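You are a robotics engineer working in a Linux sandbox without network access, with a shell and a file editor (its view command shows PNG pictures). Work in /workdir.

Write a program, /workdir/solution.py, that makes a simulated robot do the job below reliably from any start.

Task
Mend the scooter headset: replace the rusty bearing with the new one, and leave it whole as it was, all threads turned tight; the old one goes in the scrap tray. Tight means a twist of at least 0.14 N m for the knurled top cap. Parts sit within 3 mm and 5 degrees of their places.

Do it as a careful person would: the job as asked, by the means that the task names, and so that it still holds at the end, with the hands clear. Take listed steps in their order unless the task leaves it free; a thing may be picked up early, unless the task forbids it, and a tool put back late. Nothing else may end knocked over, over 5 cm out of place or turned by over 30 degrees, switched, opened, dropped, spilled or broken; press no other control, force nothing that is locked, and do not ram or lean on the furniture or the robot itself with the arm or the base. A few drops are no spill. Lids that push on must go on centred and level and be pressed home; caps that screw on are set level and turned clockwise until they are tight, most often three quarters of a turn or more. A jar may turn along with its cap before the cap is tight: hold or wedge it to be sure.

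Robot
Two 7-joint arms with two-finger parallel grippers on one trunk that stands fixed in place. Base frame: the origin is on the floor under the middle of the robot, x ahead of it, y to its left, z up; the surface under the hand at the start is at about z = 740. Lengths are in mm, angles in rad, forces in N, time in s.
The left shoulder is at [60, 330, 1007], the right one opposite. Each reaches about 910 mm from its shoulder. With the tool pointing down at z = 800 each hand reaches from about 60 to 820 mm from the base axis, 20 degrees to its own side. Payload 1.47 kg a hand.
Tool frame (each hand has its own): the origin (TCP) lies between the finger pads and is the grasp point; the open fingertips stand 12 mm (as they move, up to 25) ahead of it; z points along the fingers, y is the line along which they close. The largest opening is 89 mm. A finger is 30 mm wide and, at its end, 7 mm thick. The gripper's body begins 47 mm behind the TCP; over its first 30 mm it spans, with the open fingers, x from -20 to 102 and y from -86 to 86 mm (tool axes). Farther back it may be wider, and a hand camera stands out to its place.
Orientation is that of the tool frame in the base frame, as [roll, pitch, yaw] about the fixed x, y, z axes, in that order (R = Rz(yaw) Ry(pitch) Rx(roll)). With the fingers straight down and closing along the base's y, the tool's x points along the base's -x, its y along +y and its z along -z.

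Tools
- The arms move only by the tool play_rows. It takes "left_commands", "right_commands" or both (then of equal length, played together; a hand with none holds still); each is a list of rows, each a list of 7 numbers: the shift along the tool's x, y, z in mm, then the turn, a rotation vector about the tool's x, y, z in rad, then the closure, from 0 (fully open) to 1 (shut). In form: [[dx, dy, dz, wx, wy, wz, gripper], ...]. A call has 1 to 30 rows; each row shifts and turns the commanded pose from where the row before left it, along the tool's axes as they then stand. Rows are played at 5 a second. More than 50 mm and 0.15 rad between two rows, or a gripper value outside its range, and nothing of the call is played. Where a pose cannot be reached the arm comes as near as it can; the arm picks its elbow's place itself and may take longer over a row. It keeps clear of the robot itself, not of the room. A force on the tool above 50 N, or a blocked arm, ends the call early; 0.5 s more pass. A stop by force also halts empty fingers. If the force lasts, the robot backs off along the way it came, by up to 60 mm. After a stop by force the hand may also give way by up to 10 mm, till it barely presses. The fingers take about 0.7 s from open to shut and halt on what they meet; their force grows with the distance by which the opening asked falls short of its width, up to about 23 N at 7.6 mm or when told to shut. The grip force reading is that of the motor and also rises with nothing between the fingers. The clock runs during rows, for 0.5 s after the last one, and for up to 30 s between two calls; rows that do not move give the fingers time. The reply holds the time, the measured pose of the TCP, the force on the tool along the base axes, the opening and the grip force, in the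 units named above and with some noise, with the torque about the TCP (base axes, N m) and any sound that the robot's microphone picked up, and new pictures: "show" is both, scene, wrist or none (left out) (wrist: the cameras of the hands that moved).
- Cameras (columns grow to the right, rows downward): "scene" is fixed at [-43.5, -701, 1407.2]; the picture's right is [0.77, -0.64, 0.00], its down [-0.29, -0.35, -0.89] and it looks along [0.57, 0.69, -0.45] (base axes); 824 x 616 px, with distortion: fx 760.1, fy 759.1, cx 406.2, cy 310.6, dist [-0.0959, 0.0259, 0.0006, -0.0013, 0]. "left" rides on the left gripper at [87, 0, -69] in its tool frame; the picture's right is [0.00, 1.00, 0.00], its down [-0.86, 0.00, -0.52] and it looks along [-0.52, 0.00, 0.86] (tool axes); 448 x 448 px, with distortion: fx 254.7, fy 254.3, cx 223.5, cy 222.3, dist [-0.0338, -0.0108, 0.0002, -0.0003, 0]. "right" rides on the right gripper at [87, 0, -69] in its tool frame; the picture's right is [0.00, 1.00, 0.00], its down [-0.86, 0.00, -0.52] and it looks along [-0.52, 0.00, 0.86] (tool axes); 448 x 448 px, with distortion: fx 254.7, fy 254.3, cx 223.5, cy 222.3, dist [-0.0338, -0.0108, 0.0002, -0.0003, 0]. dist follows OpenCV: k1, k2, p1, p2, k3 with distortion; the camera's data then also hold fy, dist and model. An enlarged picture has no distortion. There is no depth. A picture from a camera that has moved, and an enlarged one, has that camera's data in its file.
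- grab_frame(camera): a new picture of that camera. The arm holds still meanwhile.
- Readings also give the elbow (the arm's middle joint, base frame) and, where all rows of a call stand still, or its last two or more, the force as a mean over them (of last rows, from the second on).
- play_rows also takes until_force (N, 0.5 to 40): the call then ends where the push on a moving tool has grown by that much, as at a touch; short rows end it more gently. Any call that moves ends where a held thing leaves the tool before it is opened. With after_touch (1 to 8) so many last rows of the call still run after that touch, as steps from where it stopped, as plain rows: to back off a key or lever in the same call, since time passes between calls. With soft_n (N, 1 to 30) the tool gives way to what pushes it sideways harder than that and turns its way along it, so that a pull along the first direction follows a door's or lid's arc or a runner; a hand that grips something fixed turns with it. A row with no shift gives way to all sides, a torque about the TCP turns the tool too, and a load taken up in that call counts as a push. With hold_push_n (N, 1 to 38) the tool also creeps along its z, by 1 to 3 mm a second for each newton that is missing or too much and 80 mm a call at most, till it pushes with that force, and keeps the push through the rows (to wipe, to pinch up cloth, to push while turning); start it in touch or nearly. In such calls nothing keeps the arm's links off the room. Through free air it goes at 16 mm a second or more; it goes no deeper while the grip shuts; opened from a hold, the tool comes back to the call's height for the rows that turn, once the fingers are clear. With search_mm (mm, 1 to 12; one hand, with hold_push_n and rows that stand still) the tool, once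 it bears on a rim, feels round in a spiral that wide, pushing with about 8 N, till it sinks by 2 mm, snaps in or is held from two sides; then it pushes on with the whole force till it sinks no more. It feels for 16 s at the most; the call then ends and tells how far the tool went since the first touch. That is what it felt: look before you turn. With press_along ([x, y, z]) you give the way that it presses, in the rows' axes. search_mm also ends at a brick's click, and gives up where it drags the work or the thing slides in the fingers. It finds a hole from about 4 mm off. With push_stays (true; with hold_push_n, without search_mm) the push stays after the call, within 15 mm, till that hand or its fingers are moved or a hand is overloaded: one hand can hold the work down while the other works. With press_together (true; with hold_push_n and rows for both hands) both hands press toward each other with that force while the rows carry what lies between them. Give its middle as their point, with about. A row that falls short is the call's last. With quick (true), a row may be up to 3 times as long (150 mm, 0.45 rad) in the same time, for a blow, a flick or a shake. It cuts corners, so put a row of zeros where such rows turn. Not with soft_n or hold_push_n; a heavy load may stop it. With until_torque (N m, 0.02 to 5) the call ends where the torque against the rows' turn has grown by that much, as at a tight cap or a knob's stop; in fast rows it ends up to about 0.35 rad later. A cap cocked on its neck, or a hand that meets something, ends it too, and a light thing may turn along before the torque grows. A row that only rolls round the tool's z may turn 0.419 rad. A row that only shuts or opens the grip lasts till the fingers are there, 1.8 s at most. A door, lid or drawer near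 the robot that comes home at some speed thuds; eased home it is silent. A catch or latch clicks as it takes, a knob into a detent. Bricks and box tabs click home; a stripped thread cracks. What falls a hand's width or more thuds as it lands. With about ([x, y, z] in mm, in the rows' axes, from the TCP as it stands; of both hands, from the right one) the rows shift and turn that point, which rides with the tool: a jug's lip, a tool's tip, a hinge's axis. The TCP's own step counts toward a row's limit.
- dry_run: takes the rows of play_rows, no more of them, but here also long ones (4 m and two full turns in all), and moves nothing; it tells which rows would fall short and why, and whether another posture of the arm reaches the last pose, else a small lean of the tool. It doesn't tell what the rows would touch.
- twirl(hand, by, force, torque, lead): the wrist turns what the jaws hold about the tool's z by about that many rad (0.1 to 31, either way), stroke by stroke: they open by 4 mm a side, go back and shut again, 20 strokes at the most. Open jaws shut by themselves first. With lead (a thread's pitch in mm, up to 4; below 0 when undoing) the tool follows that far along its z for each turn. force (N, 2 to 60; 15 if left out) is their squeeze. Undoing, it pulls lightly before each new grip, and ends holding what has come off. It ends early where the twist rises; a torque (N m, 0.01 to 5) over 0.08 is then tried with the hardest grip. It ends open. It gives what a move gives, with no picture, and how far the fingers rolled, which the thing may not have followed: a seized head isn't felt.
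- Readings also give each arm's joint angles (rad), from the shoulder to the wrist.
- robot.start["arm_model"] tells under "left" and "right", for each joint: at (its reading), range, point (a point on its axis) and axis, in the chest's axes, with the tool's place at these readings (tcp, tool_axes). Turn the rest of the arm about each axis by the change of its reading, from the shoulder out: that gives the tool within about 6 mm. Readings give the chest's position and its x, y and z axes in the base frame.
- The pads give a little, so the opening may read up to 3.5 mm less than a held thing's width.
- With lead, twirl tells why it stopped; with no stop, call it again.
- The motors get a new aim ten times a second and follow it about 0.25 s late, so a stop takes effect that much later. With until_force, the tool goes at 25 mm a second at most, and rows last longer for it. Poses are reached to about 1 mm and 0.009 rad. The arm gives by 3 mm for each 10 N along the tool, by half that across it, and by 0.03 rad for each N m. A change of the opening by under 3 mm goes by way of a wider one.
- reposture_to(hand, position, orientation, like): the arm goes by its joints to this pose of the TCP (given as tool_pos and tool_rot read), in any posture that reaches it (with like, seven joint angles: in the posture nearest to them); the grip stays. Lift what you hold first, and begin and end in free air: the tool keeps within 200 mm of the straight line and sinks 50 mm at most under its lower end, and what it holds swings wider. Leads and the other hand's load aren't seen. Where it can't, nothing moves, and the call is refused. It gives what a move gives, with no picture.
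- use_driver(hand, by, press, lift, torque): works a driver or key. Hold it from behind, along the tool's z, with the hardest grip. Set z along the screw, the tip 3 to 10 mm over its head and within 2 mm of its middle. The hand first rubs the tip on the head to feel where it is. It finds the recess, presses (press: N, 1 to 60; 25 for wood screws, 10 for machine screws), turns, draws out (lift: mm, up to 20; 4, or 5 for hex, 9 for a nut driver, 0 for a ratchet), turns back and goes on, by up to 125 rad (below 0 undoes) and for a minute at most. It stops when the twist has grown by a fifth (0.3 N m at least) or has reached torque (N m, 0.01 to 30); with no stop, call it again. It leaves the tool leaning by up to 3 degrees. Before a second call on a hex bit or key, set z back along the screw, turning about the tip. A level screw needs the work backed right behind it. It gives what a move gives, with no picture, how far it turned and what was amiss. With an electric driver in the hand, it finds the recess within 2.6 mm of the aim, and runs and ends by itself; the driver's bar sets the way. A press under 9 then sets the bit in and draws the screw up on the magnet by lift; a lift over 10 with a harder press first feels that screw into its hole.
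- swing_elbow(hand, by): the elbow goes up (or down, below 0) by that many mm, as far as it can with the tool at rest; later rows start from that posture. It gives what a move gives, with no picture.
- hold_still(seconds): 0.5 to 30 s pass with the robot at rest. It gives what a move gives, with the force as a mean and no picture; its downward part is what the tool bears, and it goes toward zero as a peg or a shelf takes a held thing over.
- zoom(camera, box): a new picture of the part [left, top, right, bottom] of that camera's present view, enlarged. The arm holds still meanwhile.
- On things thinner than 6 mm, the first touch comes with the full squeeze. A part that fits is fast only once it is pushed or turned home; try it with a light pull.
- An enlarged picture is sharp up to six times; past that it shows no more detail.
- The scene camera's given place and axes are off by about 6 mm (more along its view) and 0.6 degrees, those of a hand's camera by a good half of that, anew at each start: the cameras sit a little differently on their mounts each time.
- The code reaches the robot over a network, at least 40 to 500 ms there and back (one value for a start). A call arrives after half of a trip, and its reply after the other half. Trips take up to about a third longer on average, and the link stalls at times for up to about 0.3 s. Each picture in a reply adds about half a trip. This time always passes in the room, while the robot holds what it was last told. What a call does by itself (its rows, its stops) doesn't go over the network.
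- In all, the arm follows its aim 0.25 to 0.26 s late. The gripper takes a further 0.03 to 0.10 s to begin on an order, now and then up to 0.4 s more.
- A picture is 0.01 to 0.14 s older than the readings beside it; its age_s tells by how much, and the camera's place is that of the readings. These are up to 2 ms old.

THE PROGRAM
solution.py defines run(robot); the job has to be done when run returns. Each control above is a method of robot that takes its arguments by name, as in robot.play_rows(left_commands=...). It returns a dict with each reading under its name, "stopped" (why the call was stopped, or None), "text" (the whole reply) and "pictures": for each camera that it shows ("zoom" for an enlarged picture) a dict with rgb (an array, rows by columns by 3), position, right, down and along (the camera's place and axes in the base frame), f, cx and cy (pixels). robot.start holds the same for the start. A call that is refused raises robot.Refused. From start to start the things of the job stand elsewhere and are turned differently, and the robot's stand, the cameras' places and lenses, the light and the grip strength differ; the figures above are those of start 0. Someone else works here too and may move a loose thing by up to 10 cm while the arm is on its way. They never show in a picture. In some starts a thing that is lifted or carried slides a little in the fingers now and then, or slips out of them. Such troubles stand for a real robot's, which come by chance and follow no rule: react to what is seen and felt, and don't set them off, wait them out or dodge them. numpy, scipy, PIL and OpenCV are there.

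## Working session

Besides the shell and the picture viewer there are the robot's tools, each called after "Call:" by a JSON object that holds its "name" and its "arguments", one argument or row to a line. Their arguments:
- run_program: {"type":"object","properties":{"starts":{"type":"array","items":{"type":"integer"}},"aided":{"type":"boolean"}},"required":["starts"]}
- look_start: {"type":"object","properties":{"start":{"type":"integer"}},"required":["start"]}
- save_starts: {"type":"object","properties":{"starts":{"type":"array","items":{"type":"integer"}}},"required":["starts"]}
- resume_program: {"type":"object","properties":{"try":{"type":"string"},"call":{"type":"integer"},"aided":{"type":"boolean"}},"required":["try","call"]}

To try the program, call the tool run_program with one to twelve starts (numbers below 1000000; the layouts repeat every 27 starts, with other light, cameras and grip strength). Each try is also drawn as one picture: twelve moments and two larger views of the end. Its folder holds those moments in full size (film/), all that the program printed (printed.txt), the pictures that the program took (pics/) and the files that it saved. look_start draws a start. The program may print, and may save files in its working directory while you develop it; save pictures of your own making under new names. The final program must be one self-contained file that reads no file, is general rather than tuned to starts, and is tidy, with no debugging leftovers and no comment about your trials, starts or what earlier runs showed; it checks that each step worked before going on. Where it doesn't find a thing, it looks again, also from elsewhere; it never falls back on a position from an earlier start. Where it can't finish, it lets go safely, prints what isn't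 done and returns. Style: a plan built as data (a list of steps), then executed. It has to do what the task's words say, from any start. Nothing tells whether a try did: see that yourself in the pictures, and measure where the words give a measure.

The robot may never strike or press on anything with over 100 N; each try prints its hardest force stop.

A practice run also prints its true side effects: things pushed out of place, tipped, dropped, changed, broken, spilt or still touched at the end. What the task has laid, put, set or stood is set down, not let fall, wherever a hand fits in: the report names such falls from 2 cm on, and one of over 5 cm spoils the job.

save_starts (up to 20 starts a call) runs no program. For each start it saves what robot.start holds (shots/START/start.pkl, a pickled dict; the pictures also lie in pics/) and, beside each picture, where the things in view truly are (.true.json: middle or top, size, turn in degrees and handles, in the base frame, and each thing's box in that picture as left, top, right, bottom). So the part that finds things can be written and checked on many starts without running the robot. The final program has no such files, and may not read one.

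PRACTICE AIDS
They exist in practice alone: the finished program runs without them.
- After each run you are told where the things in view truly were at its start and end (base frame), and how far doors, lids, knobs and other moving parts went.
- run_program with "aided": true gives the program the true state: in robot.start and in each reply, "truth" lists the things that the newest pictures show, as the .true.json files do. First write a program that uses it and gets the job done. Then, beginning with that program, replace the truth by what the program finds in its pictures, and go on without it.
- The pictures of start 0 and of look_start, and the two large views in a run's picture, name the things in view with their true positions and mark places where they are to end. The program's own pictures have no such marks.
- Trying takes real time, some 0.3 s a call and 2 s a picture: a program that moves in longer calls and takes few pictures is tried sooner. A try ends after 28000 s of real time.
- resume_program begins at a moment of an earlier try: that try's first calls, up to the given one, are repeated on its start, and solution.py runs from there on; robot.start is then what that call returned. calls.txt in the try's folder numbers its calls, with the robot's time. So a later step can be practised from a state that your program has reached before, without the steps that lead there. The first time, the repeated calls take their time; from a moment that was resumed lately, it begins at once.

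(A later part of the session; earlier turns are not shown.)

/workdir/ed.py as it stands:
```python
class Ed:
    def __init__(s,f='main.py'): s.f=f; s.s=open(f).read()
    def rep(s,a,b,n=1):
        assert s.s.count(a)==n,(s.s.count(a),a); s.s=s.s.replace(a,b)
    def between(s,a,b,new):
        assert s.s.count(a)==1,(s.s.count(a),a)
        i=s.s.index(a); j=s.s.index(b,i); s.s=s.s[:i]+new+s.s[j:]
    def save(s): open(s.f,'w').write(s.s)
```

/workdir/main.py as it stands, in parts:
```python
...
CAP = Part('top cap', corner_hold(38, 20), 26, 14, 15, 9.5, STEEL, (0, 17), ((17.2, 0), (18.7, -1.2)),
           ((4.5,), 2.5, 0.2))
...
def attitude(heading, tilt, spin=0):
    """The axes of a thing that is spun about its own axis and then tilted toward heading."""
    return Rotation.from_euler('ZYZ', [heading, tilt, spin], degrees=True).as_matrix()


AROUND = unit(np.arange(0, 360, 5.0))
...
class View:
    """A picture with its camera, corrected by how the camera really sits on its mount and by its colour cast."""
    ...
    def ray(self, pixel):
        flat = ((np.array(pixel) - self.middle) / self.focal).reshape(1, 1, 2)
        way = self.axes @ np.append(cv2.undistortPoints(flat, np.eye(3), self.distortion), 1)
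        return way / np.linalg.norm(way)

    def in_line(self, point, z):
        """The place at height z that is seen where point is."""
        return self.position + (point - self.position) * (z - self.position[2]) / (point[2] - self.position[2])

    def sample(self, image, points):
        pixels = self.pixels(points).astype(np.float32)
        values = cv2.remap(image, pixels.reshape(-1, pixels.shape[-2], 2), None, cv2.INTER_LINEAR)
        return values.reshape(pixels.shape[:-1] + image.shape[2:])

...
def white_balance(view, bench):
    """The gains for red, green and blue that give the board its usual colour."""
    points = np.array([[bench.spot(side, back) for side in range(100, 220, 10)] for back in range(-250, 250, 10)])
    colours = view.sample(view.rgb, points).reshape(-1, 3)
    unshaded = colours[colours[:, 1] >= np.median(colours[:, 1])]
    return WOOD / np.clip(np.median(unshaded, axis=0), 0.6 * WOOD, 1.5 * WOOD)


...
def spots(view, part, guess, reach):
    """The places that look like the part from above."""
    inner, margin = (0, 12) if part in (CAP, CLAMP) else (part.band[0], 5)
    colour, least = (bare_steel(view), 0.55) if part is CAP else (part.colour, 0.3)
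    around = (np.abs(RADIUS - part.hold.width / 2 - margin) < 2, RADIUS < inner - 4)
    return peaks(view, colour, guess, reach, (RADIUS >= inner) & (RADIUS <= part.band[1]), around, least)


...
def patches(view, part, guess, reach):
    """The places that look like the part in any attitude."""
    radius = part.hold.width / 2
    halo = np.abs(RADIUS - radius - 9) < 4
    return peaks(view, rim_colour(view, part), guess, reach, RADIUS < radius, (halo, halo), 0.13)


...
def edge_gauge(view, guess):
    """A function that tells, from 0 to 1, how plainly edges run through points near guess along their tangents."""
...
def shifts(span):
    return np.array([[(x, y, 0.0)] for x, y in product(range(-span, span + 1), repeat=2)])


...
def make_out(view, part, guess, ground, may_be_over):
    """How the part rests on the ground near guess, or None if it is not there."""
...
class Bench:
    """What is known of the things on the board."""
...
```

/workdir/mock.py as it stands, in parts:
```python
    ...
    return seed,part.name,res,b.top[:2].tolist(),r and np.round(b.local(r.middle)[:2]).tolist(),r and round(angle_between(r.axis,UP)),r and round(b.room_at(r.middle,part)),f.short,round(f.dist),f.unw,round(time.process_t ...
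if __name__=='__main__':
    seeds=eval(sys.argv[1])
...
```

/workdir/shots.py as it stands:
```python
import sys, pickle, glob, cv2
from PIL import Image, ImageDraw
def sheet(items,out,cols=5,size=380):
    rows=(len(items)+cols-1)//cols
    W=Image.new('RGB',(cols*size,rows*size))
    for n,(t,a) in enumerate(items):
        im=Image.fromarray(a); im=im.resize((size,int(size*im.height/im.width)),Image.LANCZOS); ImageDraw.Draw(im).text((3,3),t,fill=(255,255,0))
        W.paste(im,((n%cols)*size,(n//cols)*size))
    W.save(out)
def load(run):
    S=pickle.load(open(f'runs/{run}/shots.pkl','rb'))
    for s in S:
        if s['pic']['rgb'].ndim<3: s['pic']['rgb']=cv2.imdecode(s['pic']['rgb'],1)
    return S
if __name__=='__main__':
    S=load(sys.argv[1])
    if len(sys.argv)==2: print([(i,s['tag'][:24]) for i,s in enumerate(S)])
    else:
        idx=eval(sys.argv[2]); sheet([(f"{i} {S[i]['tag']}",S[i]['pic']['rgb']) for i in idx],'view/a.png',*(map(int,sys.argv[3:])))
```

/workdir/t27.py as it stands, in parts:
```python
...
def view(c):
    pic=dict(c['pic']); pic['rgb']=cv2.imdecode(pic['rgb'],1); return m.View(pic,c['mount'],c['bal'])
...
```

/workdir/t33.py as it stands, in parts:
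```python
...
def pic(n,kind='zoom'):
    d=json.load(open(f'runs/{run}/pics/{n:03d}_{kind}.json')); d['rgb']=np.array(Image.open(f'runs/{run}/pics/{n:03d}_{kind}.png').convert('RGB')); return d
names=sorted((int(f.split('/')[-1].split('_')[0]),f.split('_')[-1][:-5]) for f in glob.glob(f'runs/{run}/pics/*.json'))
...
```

View /workdir/view/c362.png

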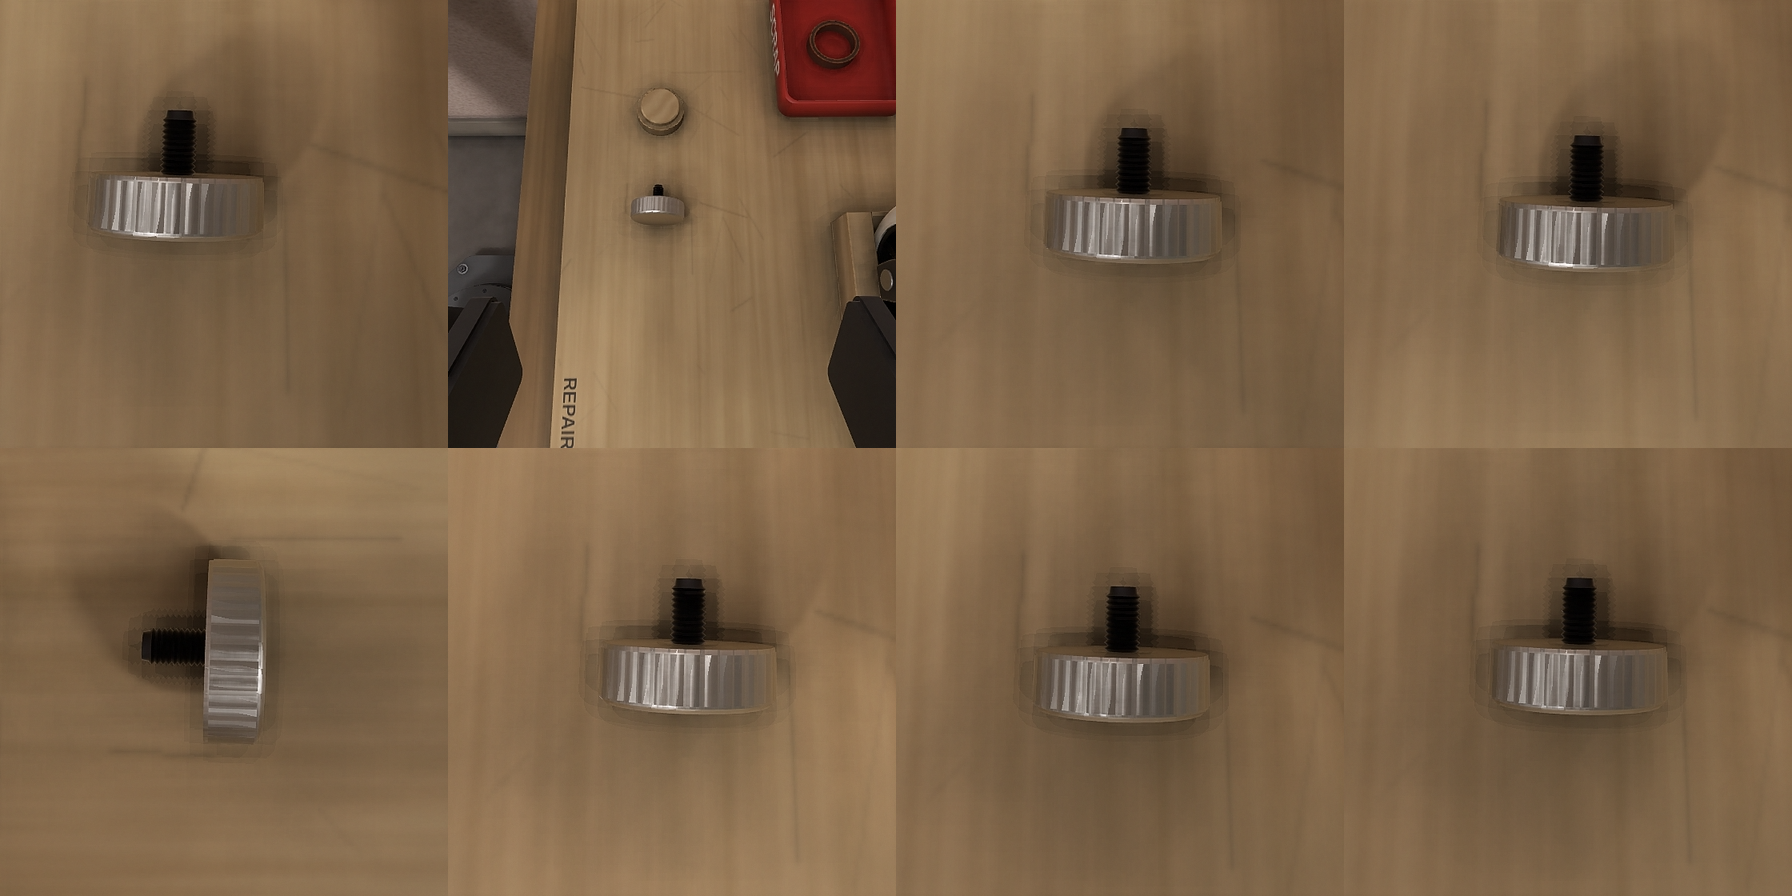

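```bash
cd /workdir && cat > t41.py <<'E'
from main import *
import json
from PIL import Image
def pic(n,kind='zoom',run='041_start362'):
    j=json.load(open(f'runs/{run}/pics/{n:03d}_{kind}.json')); j['rgb']=np.array(Image.open(f'runs/{run}/pics/{n:03d}_{kind}.png').convert('RGB')); return j
b=Bench(np.array([571,66,1057.]))
bal=white_balance(View(pic(545)),b); print(bal)
T=np.array([409,134,778.])
if __name__=='__main__':
  for n in [632,695,811,1014,1107,1180,1242]:
    v=View(pic(n),balance=bal); ground=752
    middle=v.in_line(T,ground+26)
    f1=spots(v,CAP,middle,30); f2=patches(v,CAP,middle,30)
    print(n,np.round(f1),np.round(f2), make_out(v,CAP,T,ground,True))
    if f2:
        guess=f2[0]; view=v
        sight, edginess, grid = view.position - guess, edge_gauge(view, guess), shifts(12)
        def fit(heading, tilt, height, radius=18.6):
            middles, axes = view.in_line(guess, ground + height) + grid, attitude(heading, tilt)
            ways, axis = AROUND[::2] @ axes.T, axes[:, 2]
            near = math.copysign(CAP.body / 2, sight @ axis) * axis
            shown = ways @ sight > 0
            rims = np.vstack([near + radius * ways, radius * ways[shown] - near])
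            score = (edginess(middles + rims, np.cross(axis, np.vstack([ways, ways[shown]]))) - 0.35).sum(-1) / len(ways)
            s0=score.copy()
            if tilt == 90:
                ends = np.array([side * radius * axes[:, 1] + along * axis for side in (-1, 1) for along in (-5, -2, 2, 5)])
                score *= edginess(middles + ends, axis[None]).reshape(-1, 2, 4).mean(-1).min(-1)
            k=np.argmax(s0)
            return round(float(score.max()),2),round(float(s0.max()),2),heading,tilt,np.round(middles[np.argmax(score),0]).tolist(),np.round(middles[k,0]).tolist()
        print('  ',fit(0,0,19),fit(0,0,7))
        print('  ',sorted([fit(h,41,17.7,17.8) for h in range(0,360,10)])[-1])
        print('  ',sorted([fit(h,90,19) for h in range(0,360,10)])[-3:])
E
python3 t41.py; grep -ln "cap_rest\|make_out" t*.py mkcases.py
```

```text
[1.66666667 1.66666667 1.66666667]
632 [] [[408. 129. 778.]] Rest(middle=array([412.54905437, 125.59042553, 771.        ]), axis=array([-2.22044605e-16, -1.00000000e+00,  2.22044605e-16]), lugs=None, sure=False)
   (0.3, 0.3, 0, 0, [413.0, 130.0, 771.0], [413.0, 130.0, 771.0]) (0.35, 0.35, 0, 0, [415.0, 131.0, 759.0], [415.0, 131.0, 759.0])
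   (0.41, 0.41, 10, 41, [414.0, 133.0, 770.0], [414.0, 133.0, 770.0])
   [(0.35, 0.47, 280, 90, [413.0, 129.0, 771.0], [411.0, 128.0, 771.0]), (0.46, 0.62, 90, 90, [413.0, 126.0, 771.0], [413.0, 126.0, 771.0]), (0.46, 0.62, 270, 90, [413.0, 126.0, 771.0], [413.0, 126.0, 771.0])]
695 [] [[409. 129. 778.]] Rest(middle=array([414.17291667, 130.2935119 , 769.7       ]), axis=array([0.2243854 , 0.61649383, 0.75470958]), lugs=None, sure=False)
   (0.4, 0.4, 0, 0, [413.0, 129.0, 771.0], [413.0, 129.0, 771.0]) (0.4, 0.4, 0, 0, [415.0, 129.0, 759.0], [415.0, 129.0, 759.0])
   (0.48, 0.48, 70, 41, [414.0, 130.0, 770.0], [414.0, 130.0, 770.0])
   [(0.34, 0.48, 280, 90, [414.0, 126.0, 771.0], [409.0, 127.0, 771.0]), (0.37, 0.62, 90, 90, [414.0, 126.0, 771.0], [410.0, 125.0, 771.0]), (0.37, 0.62, 270, 90, [414.0, 126.0, 771.0], [410.0, 125.0, 771.0])]
811 [] [[408. 130. 778.]] Rest(middle=array([415.05960503, 130.24997008, 769.7       ]), axis=array([-0.11392345, -0.64609202,  0.75470958]), lugs=None, sure=False)
   (0.38, 0.38, 0, 0, [413.0, 129.0, 771.0], [413.0, 129.0, 771.0]) (0.37, 0.37, 0, 0, [415.0, 129.0, 759.0], [415.0, 129.0, 759.0])
   (0.44, 0.44, 260, 41, [415.0, 130.0, 770.0], [415.0, 130.0, 770.0])
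   [(0.35, 0.49, 280, 90, [414.0, 128.0, 771.0], [409.0, 127.0, 771.0]), (0.4, 0.62, 90, 90, [414.0, 130.0, 771.0], [410.0, 125.0, 771.0]), (0.4, 0.62, 270, 90, [414.0, 130.0, 771.0], [410.0, 125.0, 771.0])]
1014 [] [[408. 127. 778.]] Rest(middle=array([414.43442917, 126.8858936 , 769.7       ]), axis=array([-0.11392345, -0.64609202,  0.75470958]), lugs=None, sure=False)
   (0.3, 0.3, 0, 0, [413.0, 126.0, 771.0], [413.0, 126.0, 771.0]) (0.37, 0.37, 0, 0, [415.0, 129.0, 759.0], [415.0, 129.0, 759.0])
   (0.44, 0.44, 260, 41, [414.0, 127.0, 770.0], [414.0, 127.0, 770.0])
   [(0.35, 0.51, 280, 90, [415.0, 127.0, 771.0], [412.0, 126.0, 771.0]), (0.38, 0.57, 90, 90, [411.0, 128.0, 771.0], [408.0, 124.0, 771.0]), (0.38, 0.57, 270, 90, [411.0, 128.0, 771.0], [408.0, 124.0, 771.0])]
1107 [] [[408. 129. 778.]] Rest(middle=array([414.14785757, 125.4085697 , 771.        ]), axis=array([-2.22044605e-16, -1.00000000e+00, -2.22044605e-16]), lugs=None, sure=False)
   (0.38, 0.38, 0, 0, [413.0, 125.0, 771.0], [413.0, 125.0, 771.0]) (0.41, 0.41, 0, 0, [415.0, 119.0, 759.0], [415.0, 119.0, 759.0])
   (0.47, 0.47, 50, 41, [414.0, 129.0, 770.0], [414.0, 129.0, 770.0])
   [(0.37, 0.59, 280, 90, [414.0, 128.0, 771.0], [408.0, 127.0, 771.0]), (0.49, 0.67, 90, 90, [414.0, 125.0, 771.0], [409.0, 125.0, 771.0]), (0.49, 0.67, 270, 90, [414.0, 125.0, 771.0], [409.0, 125.0, 771.0])]
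1180 [] [[408. 129. 778.]] Rest(middle=array([411.00491124, 130.21420118, 769.7       ]), axis=array([ 0.11392345, -0.64609202,  0.75470958]), lugs=None, sure=False)
   (0.39, 0.39, 0, 0, [414.0, 120.0, 771.0], [414.0, 120.0, 771.0]) (0.42, 0.42, 0, 0, [417.0, 119.0, 759.0], [417.0, 119.0, 759.0])
   (0.48, 0.48, 280, 41, [411.0, 130.0, 770.0], [411.0, 130.0, 770.0])
   [(0.4, 0.54, 280, 90, [414.0, 128.0, 771.0], [411.0, 127.0, 771.0]), (0.45, 0.66, 90, 90, [410.0, 125.0, 771.0], [412.0, 125.0, 771.0]), (0.45, 0.66, 270, 90, [410.0, 125.0, 771.0], [412.0, 125.0, 771.0])]
1242 [] [[409. 130. 778.]] Rest(middle=array([410.1120332 , 125.41493776, 771.        ]), axis=array([-2.22044605e-16, -1.00000000e+00, -2.22044605e-16]), lugs=None, sure=False)
   (0.37, 0.37, 0, 0, [414.0, 120.0, 771.0], [414.0, 120.0, 771.0]) (0.42, 0.42, 0, 0, [415.0, 119.0, 759.0], [415.0, 119.0, 759.0])
   (0.43, 0.43, 290, 41, [414.0, 129.0, 770.0], [414.0, 129.0, 770.0])
   [(0.34, 0.59, 260, 90, [410.0, 128.0, 771.0], [408.0, 128.0, 771.0]), (0.43, 0.68, 90, 90, [410.0, 125.0, 771.0], [412.0, 125.0, 771.0]), (0.43, 0.68, 270, 90, [410.0, 125.0, 771.0], [412.0, 125.0, 771.0])]
t11.py
t15.py
t21.py
t26.py
t27.py
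t28.py
t33.py
t41.py
```

```bash
cd /workdir && for f in t33.py t28.py t27.py shots.py mkcases.py; do echo "== $f"; cat $f | cut -c1-220; done; ls runs/041_start362/pics | head -8; sed -n 1103,1132p main.py; ls *.pkl
```

```text
== t33.py
import json,sys,glob,numpy as np
from PIL import Image
from main import *
run=sys.argv[1]
def pic(n,kind='zoom'):
    d=json.load(open(f'runs/{run}/pics/{n:03d}_{kind}.json')); d['rgb']=np.array(Image.open(f'runs/{run}/pics/{n:03d}_{kind}.png').convert('RGB')); return d
names=sorted((int(f.split('/')[-1].split('_')[0]),f.split('_')[-1][:-5]) for f in glob.glob(f'runs/{run}/pics/*.json'))
zs=[n for n,k in names if k=='zoom']; rs=[n for n,k in names if k=='right' and n>0 and n<zs[0]]
rays=[clamp_ray(View(pic(n,'right'))) for n in rs]
guess=crossing(rays[-1],rays[0])[0]+(CAP.seat+CLAMP.height/2-5)*UP
bal=white_balance(View(pic(rs[-1],'right')),Bench(guess-CAP.seat*UP))
v=View(pic(zs[0]),np.zeros(6),bal)
top,share=fit_circles(v,spots(v,CAP,guess,35)[0],CAP.edges,5,24)
print('guess',guess,'top',top,share,'bal',bal)
mount,centre=np.zeros(6),top
for span,depth in ((9,10),(2,4),(1,2)):
    views=[View(pic(n),mount,bal) for n in zs[1:6]]
    fits=[fit_circles(view,centre,CAP.edges,span,depth) for view in views]
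    mount,centre,miss=solve_mount(views,[f[0] for f in fits])
    print(np.round(mount,4),centre.round(2),round(miss,2),[round(f[1],2) for f in fits])
board=centre[2]-CAP.seat-BOARD_DROP
print('board',board)
for n in map(int,sys.argv[2:]):
    v=View(pic(n),mount,bal); g=v.in_line(v.position+v.axes[:,2],board+26)
    g=v.in_line(v.position+v.ray((224,224)),board+26)
    r=make_out(v,CAP,g,board,True)
    s=spots(v,CAP,g,30)
    print(n,r and (r.middle.round(1),r.axis.round(2),r.sure), [ (t.round(1),round(sh,2)) for t,sh in [fit_circles(v,s[0],CAP.edges,3,14)]] if s else None)
== t28.py
import sys,pickle,numpy as np,cv2
import main as m
from t25 import PARTS
from t27 import C,view
from shots import sheet
items=[]
for k in eval(sys.argv[1]):
    c=C[k]; v=view(c); part=PARTS[c['nm']]
    rest=m.make_out(v,part,c['guess'],c['ground'],True)
    img=np.ascontiguousarray(np.uint8(np.clip(v.rgb*255,0,255)))
    if rest is not None and len(sys.argv)<5:
        ax=rest.axis/np.linalg.norm(rest.axis); A=m.attitude(m.bearing_of(ax),m.angle_between(ax,m.UP))
        for h,col in ((part.body/2,(0,255,0)),(-part.body/2,(255,0,0))):
            for p in v.pixels(rest.middle+h*ax+part.hold.width/2*m.AROUND[::2]@A.T): cv2.circle(img,tuple(int(x) for x in p),2,col,-1)
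    t=c['t']
    if t: cv2.drawMarker(img,tuple(int(x) for x in v.pixels(np.array(t['centre'],float))),(0,0,255),cv2.MARKER_CROSS,14,2)
    items.append((f"{k} {c['nm']} t{t and t['tilt']} {rest and round(m.angle_between(rest.axis,m.UP))}",img))
sheet(items,'view/a.png',int(sys.argv[2]),int(sys.argv[3]))
== t27.py
import sys,pickle,numpy as np,collections,cv2
from multiprocessing import Pool
import main as m
from t25 import PARTS
C=pickle.load(open('cases.pkl','rb'))
def view(c):
    pic=dict(c['pic']); pic['rgb']=cv2.imdecode(pic['rgb'],1); return m.View(pic,c['mount'],c['bal'])
def one(k):
    c=C[k]; part=PARTS[c['nm']]; t=c['t']; m.DEBUG=[]
    rest=m.make_out(view(c),part,c['guess'],c['ground'],True)
    if rest is None: res='miss' if c['near'] else 'ok'
    elif not t or m.apart(rest.middle,t['centre'])>30: res='phantom'
    else:
        tilt=m.angle_between(rest.axis,m.UP); tt=t['tilt']
        if part.underside is None and part is not m.CLAMP or 15<tt<165 and part not in (m.CAP,m.CLAMP): tt=min(tt,180-tt); tilt=min(tilt,180-tilt)
        res=f"wrong{tilt:.0f}/{t['tilt']} d{m.apart(rest.middle,t['centre']):.0f}" if m.apart(rest.middle,t['centre'])>9 or abs(tilt-tt)>12 else 'ok'+('S' if rest.sure else '')
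    return k,c['run'],c['i'],c['nm'],t['tilt'] if c['near'] else None,res,m.DEBUG
if __name__=='__main__':
    ks=[k for k,c in enumerate(C) if eval(sys.argv[1],dict(c=c,nm=c['nm'],tilt=c['t']['tilt'] if c['near'] else -1,k=k))]
    with Pool(2) as p: R=p.map(one,ks,4)
    print(sorted(collections.Counter((r[3],-1 if r[4] is None else round(r[4]/20)*20,r[5][:5]) for r in R).items()))
    pickle.dump(R,open('last.pkl','wb'))
    for r in R:
        if not r[5].startswith('ok') or len(sys.argv)>2: print(*r)
== shots.py
import sys, pickle, glob, cv2
from PIL import Image, ImageDraw
def sheet(items,out,cols=5,size=380):
    rows=(len(items)+cols-1)//cols
    W=Image.new('RGB',(cols*size,rows*size))
    for n,(t,a) in enumerate(items):
        im=Image.fromarray(a); im=im.resize((size,int(size*im.height/im.width)),Image.LANCZOS); ImageDraw.Draw(im).text((3,3),t,fill=(255,255,0))
        W.paste(im,((n%cols)*size,(n//cols)*size))
    W.save(out)
def load(run):
    S=pickle.load(open(f'runs/{run}/shots.pkl','rb'))
    for s in S:
        if s['pic']['rgb'].ndim<3: s['pic']['rgb']=cv2.imdecode(s['pic']['rgb'],1)
    return S
if __name__=='__main__':
    S=load(sys.argv[1])
    if len(sys.argv)==2: print([(i,s['tag'][:24]) for i,s in enumerate(S)])
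    else:
        idx=eval(sys.argv[2]); sheet([(f"{i} {S[i]['tag']}",S[i]['pic']['rgb']) for i in idx],'view/a.png',*(map(int,sys.argv[3:])))
== mkcases.py
import sys,glob,pickle,numpy as np,cv2
from shots import load
import main as m
from t14 import NAMES
from t25 import balance,PARTS
C=[]
for p in sorted(sum((glob.glob(f'runs/{pre}_*') for pre in sys.argv[1].split(',')),[])):
    r=p[5:]
    try: S=load(r)
    except Exception: continue
    if not S[0]['truth']: continue
    bal=balance(S)
    for i,s in enumerate(S):
        if not(s['truth'] and s['tag'].startswith('inspect<locate')): continue
        T={t['name']:t for t in s['truth']}; nm=s['tag'].split(':')[1].split('<')[0]; part=PARTS[nm]; t=T.get(NAMES[part])
        v=m.View(s['pic'],s['mount'],bal); tray=T.get('scrap tray')
        ground=1058 if t and t['centre'][2]>1000 and s['pos'][2]>1100 and m.apart(s['pos'],t['centre'])<40 else 752
        if tray and t and ground<800:
            d=(np.array(t['centre'])-tray.get('centre',tray.get('top')))@m.attitude(tray['yaw'],0)
            if max(abs(d[0]),abs(d[1]))<60 and min(abs(d[0]),abs(d[1]))<48: ground=756
        ray=v.ray(np.array(v.rgb.shape[1::-1])/2); c=v.position+ray*(ground+part.height-v.position[2])/ray[2]
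        near=bool(t and abs(t['centre'][2]-ground)<40 and m.apart(t['centre'],c)<30)
        pic=dict(s['pic']); pic['rgb']=cv2.imencode('.png',pic['rgb'])[1]
        C.append(dict(run=r,i=i,nm=nm,pic=pic,mount=s['mount'],bal=bal,t=t,near=near,guess=c,ground=ground))
pickle.dump(C,open('cases.pkl','wb')); print(len(C))
import collections
print(sorted(collections.Counter((c['nm'],round(c['t']['tilt']/10)*10 if c['near'] else -1) for c in C).items()))
000_left.json
000_left.png
000_right.json
000_right.png
000_scene.json
000_scene.png
006_right.json
006_right.png
    def find_headset(self):
        hand, rays = self.hand, []
        lookouts = [Place(RING, np.array(point, float), 90) for point in LOOKOUTS]
        hand.unwind(lookouts[0])
        for lookout in lookouts:
            hand.move(lookout)
            overview = hand.look()
            ray = clamp_ray(overview)
            if ray is None:
                continue
            clamps = [point for point, gap in (crossing(ray, other) for other in rays) if gap < 15]
            if clamps:
                break
            rays.append(ray)
        else:
            raise Mishap('the headset is not to be seen')
        guess = clamps[0] + (CAP.seat + CLAMP.height / 2 - 5) * UP
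        hand.balance = hand.balance * white_balance(overview, Bench(guess - CAP.seat * UP))
        hand.move(Place(RING, guess + 65 * UP, 90))
        view = hand.look_at(guess, 130)
        for rough in spots(view, CAP, guess, 35):
            top, share = fit_circles(view, rough, CAP.edges, 5, 24)
            if share > 0.3:
                break
        else:
            raise Mishap('the top cap is not to be seen')
        self.bench = Bench(top - CAP.seat * UP)
        self.calibrate(CAP)
        self.bench.rear = self.clamp_heading()

calib.pkl
calib_ref.pkl
cases.pkl
falls.pkl
last.pkl
mounts.pkl
```

```bash
cd /workdir && cp cases.pkl cases_old.pkl; python3 t33.py 041_start362 632 695 811 1014 1107 1180 1242; time python3 mkcases.py 021,024,026,029,030,031,032,033,034,038,039,040 2>&1 | tail -3 | cut -c1-1500
```

```text
guess [ 569.50616069   55.92448327 1063.1401388 ] top [ 570.70986584   66.05151715 1079.8188231 ] 0.6597222222222222 bal [1.05240322 1.04587438 1.01826858]
[-5.3540e-01  2.7003e+00  8.0601e+00 -1.3000e-03 -5.0000e-04  8.0000e-04] [ 570.14   65.29 1070.91] 0.72 [0.72, 0.65, 0.56, 0.66, 0.69]
[-4.4840e-01  2.7064e+00  8.1440e+00 -1.0000e-03 -9.0000e-04  1.7000e-03] [ 570.17   65.34 1070.45] 0.67 [0.72, 0.69, 0.53, 0.68, 0.62]
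[-7.9220e-01  2.3473e+00  6.1389e+00 -1.0000e-04 -6.0000e-04  1.1000e-03] [ 569.94   65.62 1071.59] 0.27 [0.73, 0.67, 0.74, 0.65, 0.7]
board 751.5870269168806
632 None None
695 None None
811 None None
1014 None None
1107 None None
1180 None None
1242 None None
1770
[(('bar', -1), 28), (('bar', 0), 147), (('bar', 90), 26), (('bar', 180), 3), (('centring', -1), 17), (('centring', 0), 147), (('centring', 20), 3), (('centring', 50), 2), (('centring', 60), 1), (('centring', 160), 1), (('centring', 180), 13), (('dust', -1), 176), (('dust', 0), 161), (('dust', 30), 7), (('dust', 40), 5), (('dust', 180), 33), (('gold', -1), 50), (('gold', 0), 116), (('gold', 30), 1), (('gold', 50), 1), (('gold', 60), 2), (('gold', 70), 2), (('gold', 90), 51), (('gold', 120), 1), (('gold', 180), 22), (('new', -1), 10), (('new', 0), 119), (('new', 20), 5), (('new', 30), 1), (('new', 90), 3), (('new', 180), 2), (('purple', -1), 14), (('purple', 0), 151), (('purple', 30), 1), (('purple', 180), 9), (('rusty', -1), 31), (('rusty', 0), 27), (('rusty', 30), 10), (('rusty', 40), 1), (('rusty', 60), 6), (('rusty', 90), 9), (('rusty', 180), 26), (('top', -1), 94), (('top', 0), 138), (('top', 40), 71), (('top', 90), 3), (('top', 180), 23)]
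real	0m43.356s
user	0m37.918s
sys	0m1.814s
```

```bash
cd /workdir && python3 - <<'E'
import pickle,cv2,numpy as np
from t41 import pic
C=[c for c in pickle.load(open('cases.pkl','rb'))]
import main as m
mount=np.array([-7.9220e-01,2.3473,6.1389,-1e-4,-6e-4,1.1e-3]); bal=np.array([1.0524,1.0459,1.0183])
for n in [632,695,811,1014,1107,1180,1242]:
    p=pic(n); v=m.View(p,mount,bal); g=v.in_line(v.position+v.ray((224,224)),752+26)
    p['rgb']=cv2.imencode('.png',p['rgb'])[1]
    C.append(dict(run='362',i=n,nm='top',pic=p,mount=mount,bal=bal,t={'centre':[409,128,771],'tilt':90},near=True,guess=g,ground=752))
pickle.dump(C,open('cases.pkl','wb'))
E
export OMP_NUM_THREADS=1; time python3 t27.py "nm=='top'" | cut -c1-900; cp last.pkl last_before.pkl
python3 - <<'E'
from ed import Ed
e=Ed()
e.rep('''    """How the cap lies near guess, by the rims of its head: level, keeled over or on its rim; or None."""
    sight, edginess, grid = view.position - guess, edge_gauge(view, guess), shifts(12)
''','''    """How the cap lies near guess, by its rims and its stem: level, keeled over or on its rim; or None."""
    sight, edginess, grid = view.position - guess, edge_gauge(view, guess), shifts(12)
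    brightness = view.rgb.max(-1)

    def stem_shows(middles, axes):
        """How plainly the black stem stands out level from a head at each of these places, from 0 to 1."""
        stem = np.array([(0, across, -along) for across in (-1.5, 1.5) for along in (10, 13, 16)])
        dark, *beside = (view.sample(brightness, middles + (stem + by) @ axes.T).mean(-1)
                         for by in ((0, 0, 0), (0, -10, 0), (0, 10, 0), (0, 0, 13)))
        return np.clip(1.5 - 3 * dark / np.maximum(np.min(beside, axis=0), 0.05), 0, 1)
''')
e.rep('''            score *= edginess(middles + ends, axis[None]).reshape(-1, 2, 4).mean(-1).min(-1)
''','''            outlined = edginess(middles + ends, axis[None]).reshape(-1, 2, 4).mean(-1).min(-1)
            score *= np.maximum(outlined, 1.2 * stem_shows(middles, axes))
''')
e.save()
E
time python3 t27.py "nm=='top'" | cut -c1-900
```

```text
[1.66666667 1.66666667 1.66666667]
[(('top', -1, 'ok'), 87), (('top', -1, 'phant'), 7), (('top', 0, 'okS'), 138), (('top', 40, 'ok'), 69), (('top', 40, 'wrong'), 2), (('top', 80, 'miss'), 7), (('top', 80, 'wrong'), 3), (('top', 180, 'ok'), 23)]
410 024_start108 75 top 35 wrong0/35 d2 []
411 024_start108 76 top 88 wrong0/88 d1 []
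415 024_start108 82 top None phantom []
420 024_start108 90 top 88 wrong41/88 d0 []
437 024_start108 113 top None phantom []
439 024_start108 116 top 88 wrong180/88 d1 []
440 024_start108 119 top None phantom []
447 024_start108 130 top None phantom []
455 024_start108 145 top None phantom []
458 024_start108 151 top None phantom []
839 026_start122 18 top None phantom []
926 032_start130 88 top 41 wrong41/41 d10 []
1770 362 632 top 90 miss []
1771 362 695 top 90 miss []
1772 362 811 top 90 miss []
1773 362 1014 top 90 miss []
1774 362 1107 top 90 miss []
1775 362 1180 top 90 miss []
1776 362 1242 top 90 miss []
[(('top', -1, 'ok'), 85), (('top', -1, 'phant'), 9), (('top', 0, 'okS'), 138), (('top', 40, 'ok'), 69), (('top', 40, 'wrong'), 2), (('top', 80, 'ok'), 8), (('top', 80, 'wrong'), 2), (('top', 180, 'ok'), 23)]
410 024_start108 75 top 35 wrong0/35 d2 []
411 024_start108 76 top 88 wrong0/88 d1 []
415 024_start108 82 top None phantom []
433 024_start108 107 top None phantom []
436 024_start108 112 top None phantom []
437 024_start108 113 top None phantom []
439 024_start108 116 top 88 wrong180/88 d1 []
440 024_start108 119 top None phantom []
447 024_start108 130 top None phantom []
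455 024_start108 145 top None phantom []
458 024_start108 151 top None phantom []
839 026_start122 18 top None phantom []
926 032_start130 88 top 41 wrong41/41 d10 []
real	0m39.715s
user	1m10.110s
sys	0m7.128s

real	0m42.384s
user	1m15.463s
sys	0m6.851s
```

```bash
cd /workdir && python3 t28.py "[410,411,415,420,433,436,437,439,440,447,455,458,839,926,1770,1771,1773,1776]" 6 300
```

```text
(no output)
```

View /workdir/view/a.png

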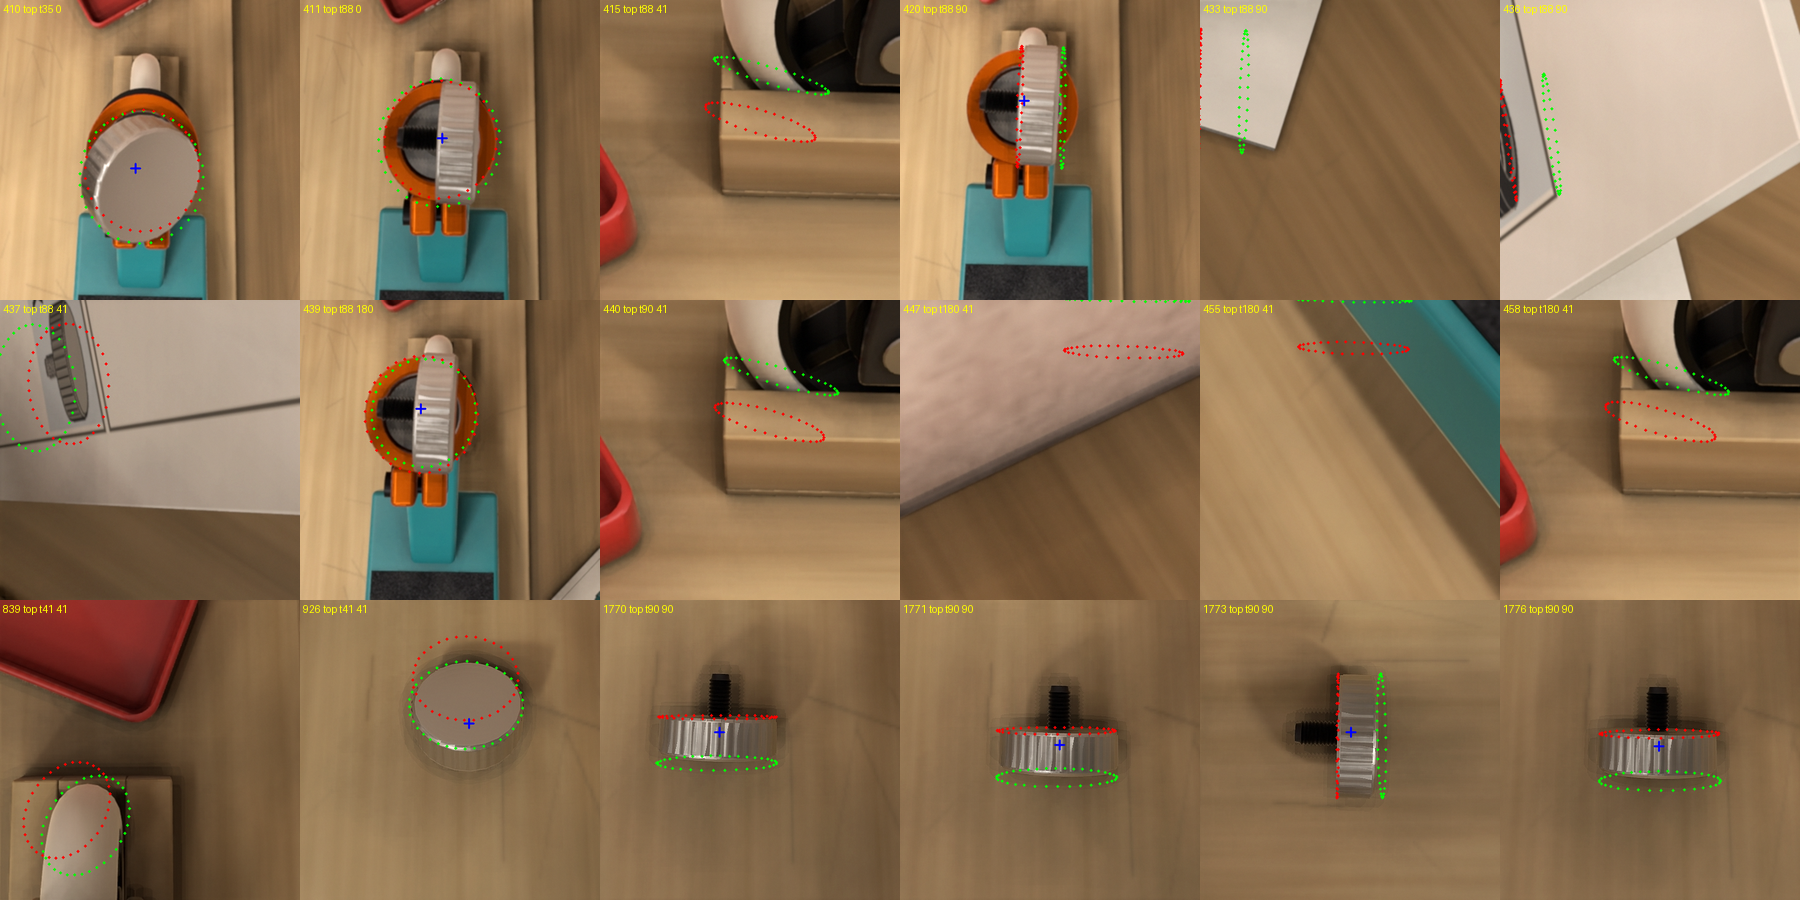

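```bash
cd /workdir && python3 - <<'E'
from ed import Ed
e=Ed()
e.rep("np.clip(1.5 - 3 * dark / np.maximum(np.min(beside, axis=0), 0.05), 0, 1)","np.clip(1.6 - 3 * (dark + 0.02) / (np.min(beside, axis=0) + 0.02), 0, 1)")
e.save()
E
export OMP_NUM_THREADS=1; python3 t27.py "nm=='top'" | cut -c1-400; awk '$1>=1170' runs/041_start362/calls.txt | grep -v dry_run | tr '\n' ';'; echo; awk '$1>=812 && $1<=915' runs/041_start362/calls.txt | grep -v dry_run | tr '\n' ';'; sed -n 720,822p main.py; sed -n '/def recover/,$p' main.py
```

```text
[(('top', -1, 'ok'), 87), (('top', -1, 'phant'), 7), (('top', 0, 'okS'), 138), (('top', 40, 'ok'), 69), (('top', 40, 'wrong'), 2), (('top', 80, 'ok'), 8), (('top', 80, 'wrong'), 2), (('top', 180, 'ok'), 23)]
410 024_start108 75 top 35 wrong0/35 d2 []
411 024_start108 76 top 88 wrong0/88 d1 []
415 024_start108 82 top None phantom []
437 024_start108 113 top None phantom []
439 024_start108 116 top 88 wrong180/88 d1 []
440 024_start108 119 top None phantom []
447 024_start108 130 top None phantom []
455 024_start108 145 top None phantom []
458 024_start108 151 top None phantom []
839 026_start122 18 top None phantom []
926 032_start130 88 top 41 wrong41/41 d10 []
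1170 1984.0 s play_rows;1171 1984.0 s zoom;1173 1991.3 s play_rows;1174 1993.1 s play_rows;1175 1993.1 s zoom;1177 1999.6 s play_rows;1178 1999.6 s zoom;1180 2003.6 s play_rows;1181 2003.7 s zoom;1183 2006.1 s play_rows;1184 2006.2 s zoom;1194 2010.4 s play_rows;1195 2010.4 s zoom;1197 2014.5 s play_rows;1198 2014.6 s zoom;1251 2021.1 s play_rows;1252 2022.2 s play_rows;1253 2023.4 s play_rows;1255 2027.5 s play_rows;1256 2028.6 s play_rows;
815 1326.0 s play_rows;816 1327.3 s play_rows;817 1328.4 s play_rows;818 1330.9 s play_rows;820 1335.1 s play_rows;821 1336.3 s reposture_to;822 1337.2 s play_rows;824 1342.6 s play_rows;825 1343.8 s play_rows;826 1343.8 s zoom;831 1348.6 s play_rows;832 1348.6 s zoom;834 1353.5 s play_rows;835 1353.6 s zoom;851 1359.1 s play_rows;852 1359.2 s zoom;854 1364.2 s play_rows;855 1364.2 s zoom;857 1366.5 s play_rows;858 1366.5 s zoom;860 1369.2 s play_rows;861 1369.2 s zoom;863 1383.5 s play_rows;864 1383.6 s zoom;866 1389.4 s play_rows;867 1389.5 s zoom;869 1395.0 s play_rows;870 1395.0 s zoom;872 1398.3 s play_rows;873 1398.3 s zoom;875 1401.2 s play_rows;876 1401.2 s zoom;878 1404.4 s play_rows;879 1404.5 s zoom;881 1408.5 s play_rows;882 1408.6 s zoom;884 1445.3 s play_rows;885 1445.3 s zoom;887 1449.1 s play_rows;888 1449.1 s zoom;890 1453.6 s play_rows;891 1453.6 s zoom;893 1456.3 s play_rows;894 1456.3 s zoom;896 1462.8 s play_rows;897 1462.8 s zoom;899 1465.2 s play_rows;900 1465.3 s zoom;902 1472.1 s play_rows;903 1473.9 s play_rows;904 1473.9 s zoom;906 1476.8 s play_rows;907 1476.8 s zoom;909 1482.9 s play_rows;910 1483.0 s zoom;912 1486.8 s play_rows;913 1486.8 s zoom;915 1489.9 s play_rows;
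    def point(self, hold):
        return self.position + self.axes @ pinch(hold)

    def place(self, hold):
        ahead = self.axes[:, 2]
        lean = math.degrees(math.atan2(ahead @ unit(self.heading), -ahead[2]))
        return Place(hold._replace(lean=lean), self.point(hold), self.heading)

    def rows_to(self, poses, longest=1):
        rows, (position, axes) = [], (self.position, self.axes)
        for next_position, next_axes in poses:
            shift, turn = next_position - position, Rotation.from_matrix(axes.T @ next_axes).as_rotvec()
            count = 1 + int(max(np.linalg.norm(shift) / 49, np.linalg.norm(turn) / 0.149) / longest)
            for i in range(count):
                now = axes @ Rotation.from_rotvec(turn * i / count).as_matrix()
                rows.append([*(shift @ now / count).tolist(), *(turn / count).tolist(), self.closure])
            position, axes = next_position, next_axes
        return rows

    def still(self, count):
        return [[0, 0, 0, 0, 0, 0, self.closure]] * count

    def play(self, rows, **limit):
        """Plays the rows and tells why they stopped, if they did."""
        for first in range(0, len(rows), 30):
            self.state = self.robot.play_rows(right_commands=rows[first:first + 30], **limit)
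            stopped = self.state['stopped']
            if self.load and (self.opening < self.load_width - 3.5 or 'left the tool' in (stopped or '')):
                self.lost, self.load = self.load, None
                raise Mishap(f'the {self.lost.name} slipped in the fingers')
            if stopped:
                return stopped
        return None

    def follow(self, poses, **limit):
        """Goes through the poses and comes to rest; True if the limit on force or twist ended that."""
        stopped = self.play(self.rows_to(poses) + self.still(2), **limit)
        if stopped and 'left the tool' in stopped:
            nearest = np.argmin([np.linalg.norm(position - self.position) + 200 * np.linalg.norm(axes - self.axes)
                                 for position, axes in poses])
            return self.follow(poses[nearest:], **limit)
        if stopped:
            self.play(self.still(2))
            if not limit or 'asked' not in stopped:
                self.barred.append(self.aim)
                raise Mishap(f'the arm was stopped ({stopped})')
        elif np.linalg.norm(self.position - poses[-1][0]) > 15:
            raise Mishap('the arm fell short of its aim')
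        return bool(stopped)

    def move(self, *places, step=40, **limit):
        self.aim = places[-1]
        return self.follow([place.pose for place in path([self.place(places[0].hold), *places], step)], **limit)

    def shift(self, by, step=40, **limit):
        shares = np.linspace(0, 1, math.ceil(np.linalg.norm(by) / step + 1e-9) + 1)[1:]
        return self.follow([(self.position + share * by, self.axes) for share in shares], **limit)

    def can_move(self, *places):
        """Whether the arm gets through the places."""
        way = path([self.place(places[0].hold), *places], 40)
        rows = self.rows_to([place.pose for place in way[::-math.ceil(len(way) / 30)][::-1]], longest=10)
        return 'fall short' not in self.robot.dry_run(right_commands=rows)['text']

    def trim(self, place, within=0.6):
        """Takes up the small miss with which a move ends."""
        for _ in range(3):
            miss = place.point - self.point(place.hold)
            if np.linalg.norm(miss) > within:
                self.move(place.moved(-0.4 * miss))

    def steady_twist(self):
        """The twist as a mean of several readings."""
        readings = [self.twist]
        for _ in range(2):
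            self.play(self.still(1))
            readings.append(self.twist)
        return np.mean(readings)

    def set_opening(self, opening):
        self.load = None
        closure = float(np.clip(1 - opening / OPEN, 0, 1))
        if closure != self.closure:
            self.closure = closure
            self.play(self.still(3))

    def open_for(self, hold):
        self.set_opening(hold.width + hold.play)

    def grasp(self, part, hold, slack=0):
        """Shuts the fingers; True if they halt at the width of the hold."""
        self.set_opening(0)
        if max(hold.width - 3.5 - slack, 4) < self.opening < hold.width + 1.5 + (slack if part in (CAP, CLAMP) else 0):
            self.load, self.hold, self.load_width = part, hold, self.opening
        return self.load is part

    def unwind(self, place):
        """Goes to the place by the joints, ending in an easy posture; by way of one halfway if need be."""
        position, axes = place.pose
        orientation = Rotation.from_matrix(axes).as_euler('xyz')
        for share in (1, 0.5, 1):
            like = self.joints + share * (EASY_POSTURE - self.joints)
    def recover(self):
        """Gets the hand empty and clear of the work, and notes where the part in hand has ended."""
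        hand, bench = self.hand, self.bench
        if bench is None:
            return
        hand.play(hand.still(3))
        part, point = hand.load or hand.lost, hand.point(hand.hold)
        at_headset = bench.at_headset(point)
        on_steerer = at_headset and abs(hand.opening - STEERER_WIDTH) < 2 and point[2] < bench.top[2] + 1
        if hand.lost:
            bench.fallen.add(part)
            if hand.closure == 1 and hand.opening > 4 and not on_steerer:
                hand.load, hand.load_width, hand.lost = part, hand.opening, None
        if hand.load and (not at_headset or self.lift_off(part, hand.hold)):
            self.carry_down(bench.front)
            self.lay_down(hand.hold.lean, bench.front)
            return
        hand.lost = part
        if at_headset:
            self.leave_headset(corner_hold(COVER.hold.width, hand.hold.lean))
        else:
            hand.set_opening(max(hand.opening, hand.hold.width + hand.hold.play))
            if point[2] < bench.top[2]:
                hand.shift(30 * UP, step=5, until_force=10)
        if part:
            self.note_loss(part, point)

    def note_loss(self, part, point):
        """Looks whether a part that left the fingers at that point is on the headset."""
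        bench = self.bench
        self.hand.lost = None
        bench.note_loose(part, bench.bay() if bench.at_headset(point) else point)
        view = self.look_at_headset(part)
        if self.threaded(part, view):
            bench.stack.append(part)
            del bench.lying[part]
        elif self.on_top(part, view):
            bench.note_loose(part, bench.top)

    def let_go(self):
        """The last resort: lowers what the hand holds till it touches something, and opens."""
        hand = self.hand
        if hand.load:
            hand.move(hand.place(hand.hold).at_height(self.bench.board - BOARD_THICK), step=4, until_force=3)
        hand.set_opening(OPEN)

    def withdraw(self):
        self.travel(Place(RING, self.bench.spot(130, 120, BOARD_DROP + 130), self.bench.front))
        self.hand.set_opening(OPEN)


# ---------------------------------------------------------------- the plan

Step = namedtuple('Step', 'words action things', defaults=((),))
UPPER_RINGS = (CLAMP, PURPLE, GOLD, COVER, BLUE)
PLAN = [
    Step('move the left arm out of the way', Job.rest_left_arm),
    Step('find the headset', Job.find_headset),
    Step('find the scrap tray', Job.find_tray),
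    Step('find the new bearing', Job.find_new_bearing),
    Step('unscrew the top cap and put it aside', Job.put_aside, (CAP,)),
    Step('measure the open headset', Job.calibrate, (CLAMP,)),
    *[Step(f'take off the {part.name}', Job.put_aside, (part,)) for part in UPPER_RINGS],
    Step('put the rusty bearing in the scrap tray', Job.scrap, (OLD,)),
    *[Step(f'fit the {part.name}', Job.fit, (part,)) for part in (NEW, *reversed(UPPER_RINGS))],
    Step('screw the top cap on tight', Job.screw_on_cap),
    Step('check the headset', Job.check_headset),
    Step('take the hand away', Job.withdraw),
]
TRIES = 6


def carry_out(job, step, after_mishap=False):
    """Tries the step until it works, reporting each mishap; tells the last one if it never does."""
    last = None
    for _ in range(TRIES):
        try:
            if after_mishap:
                job.recover()
            step.action(job, *step.things)
            return None
        except (Mishap, job.robot.Refused) as trouble:
            print(f'Mishap in the step "{step.words}": {trouble}.')
            after_mishap, last = True, trouble
    return last


def run(robot):
    job = Job(robot)
    for number, step in enumerate(PLAN):
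        trouble = carry_out(job, step)
        if trouble:
            if job.bench and carry_out(job, PLAN[-1], after_mishap=True):
                carry_out(job, Step('let go', Job.let_go))
            print(f'Stopped because {trouble}. Not done:', '; '.join(left.words for left in PLAN[number:-1]))
            return
    print('The headset is mended.')
```

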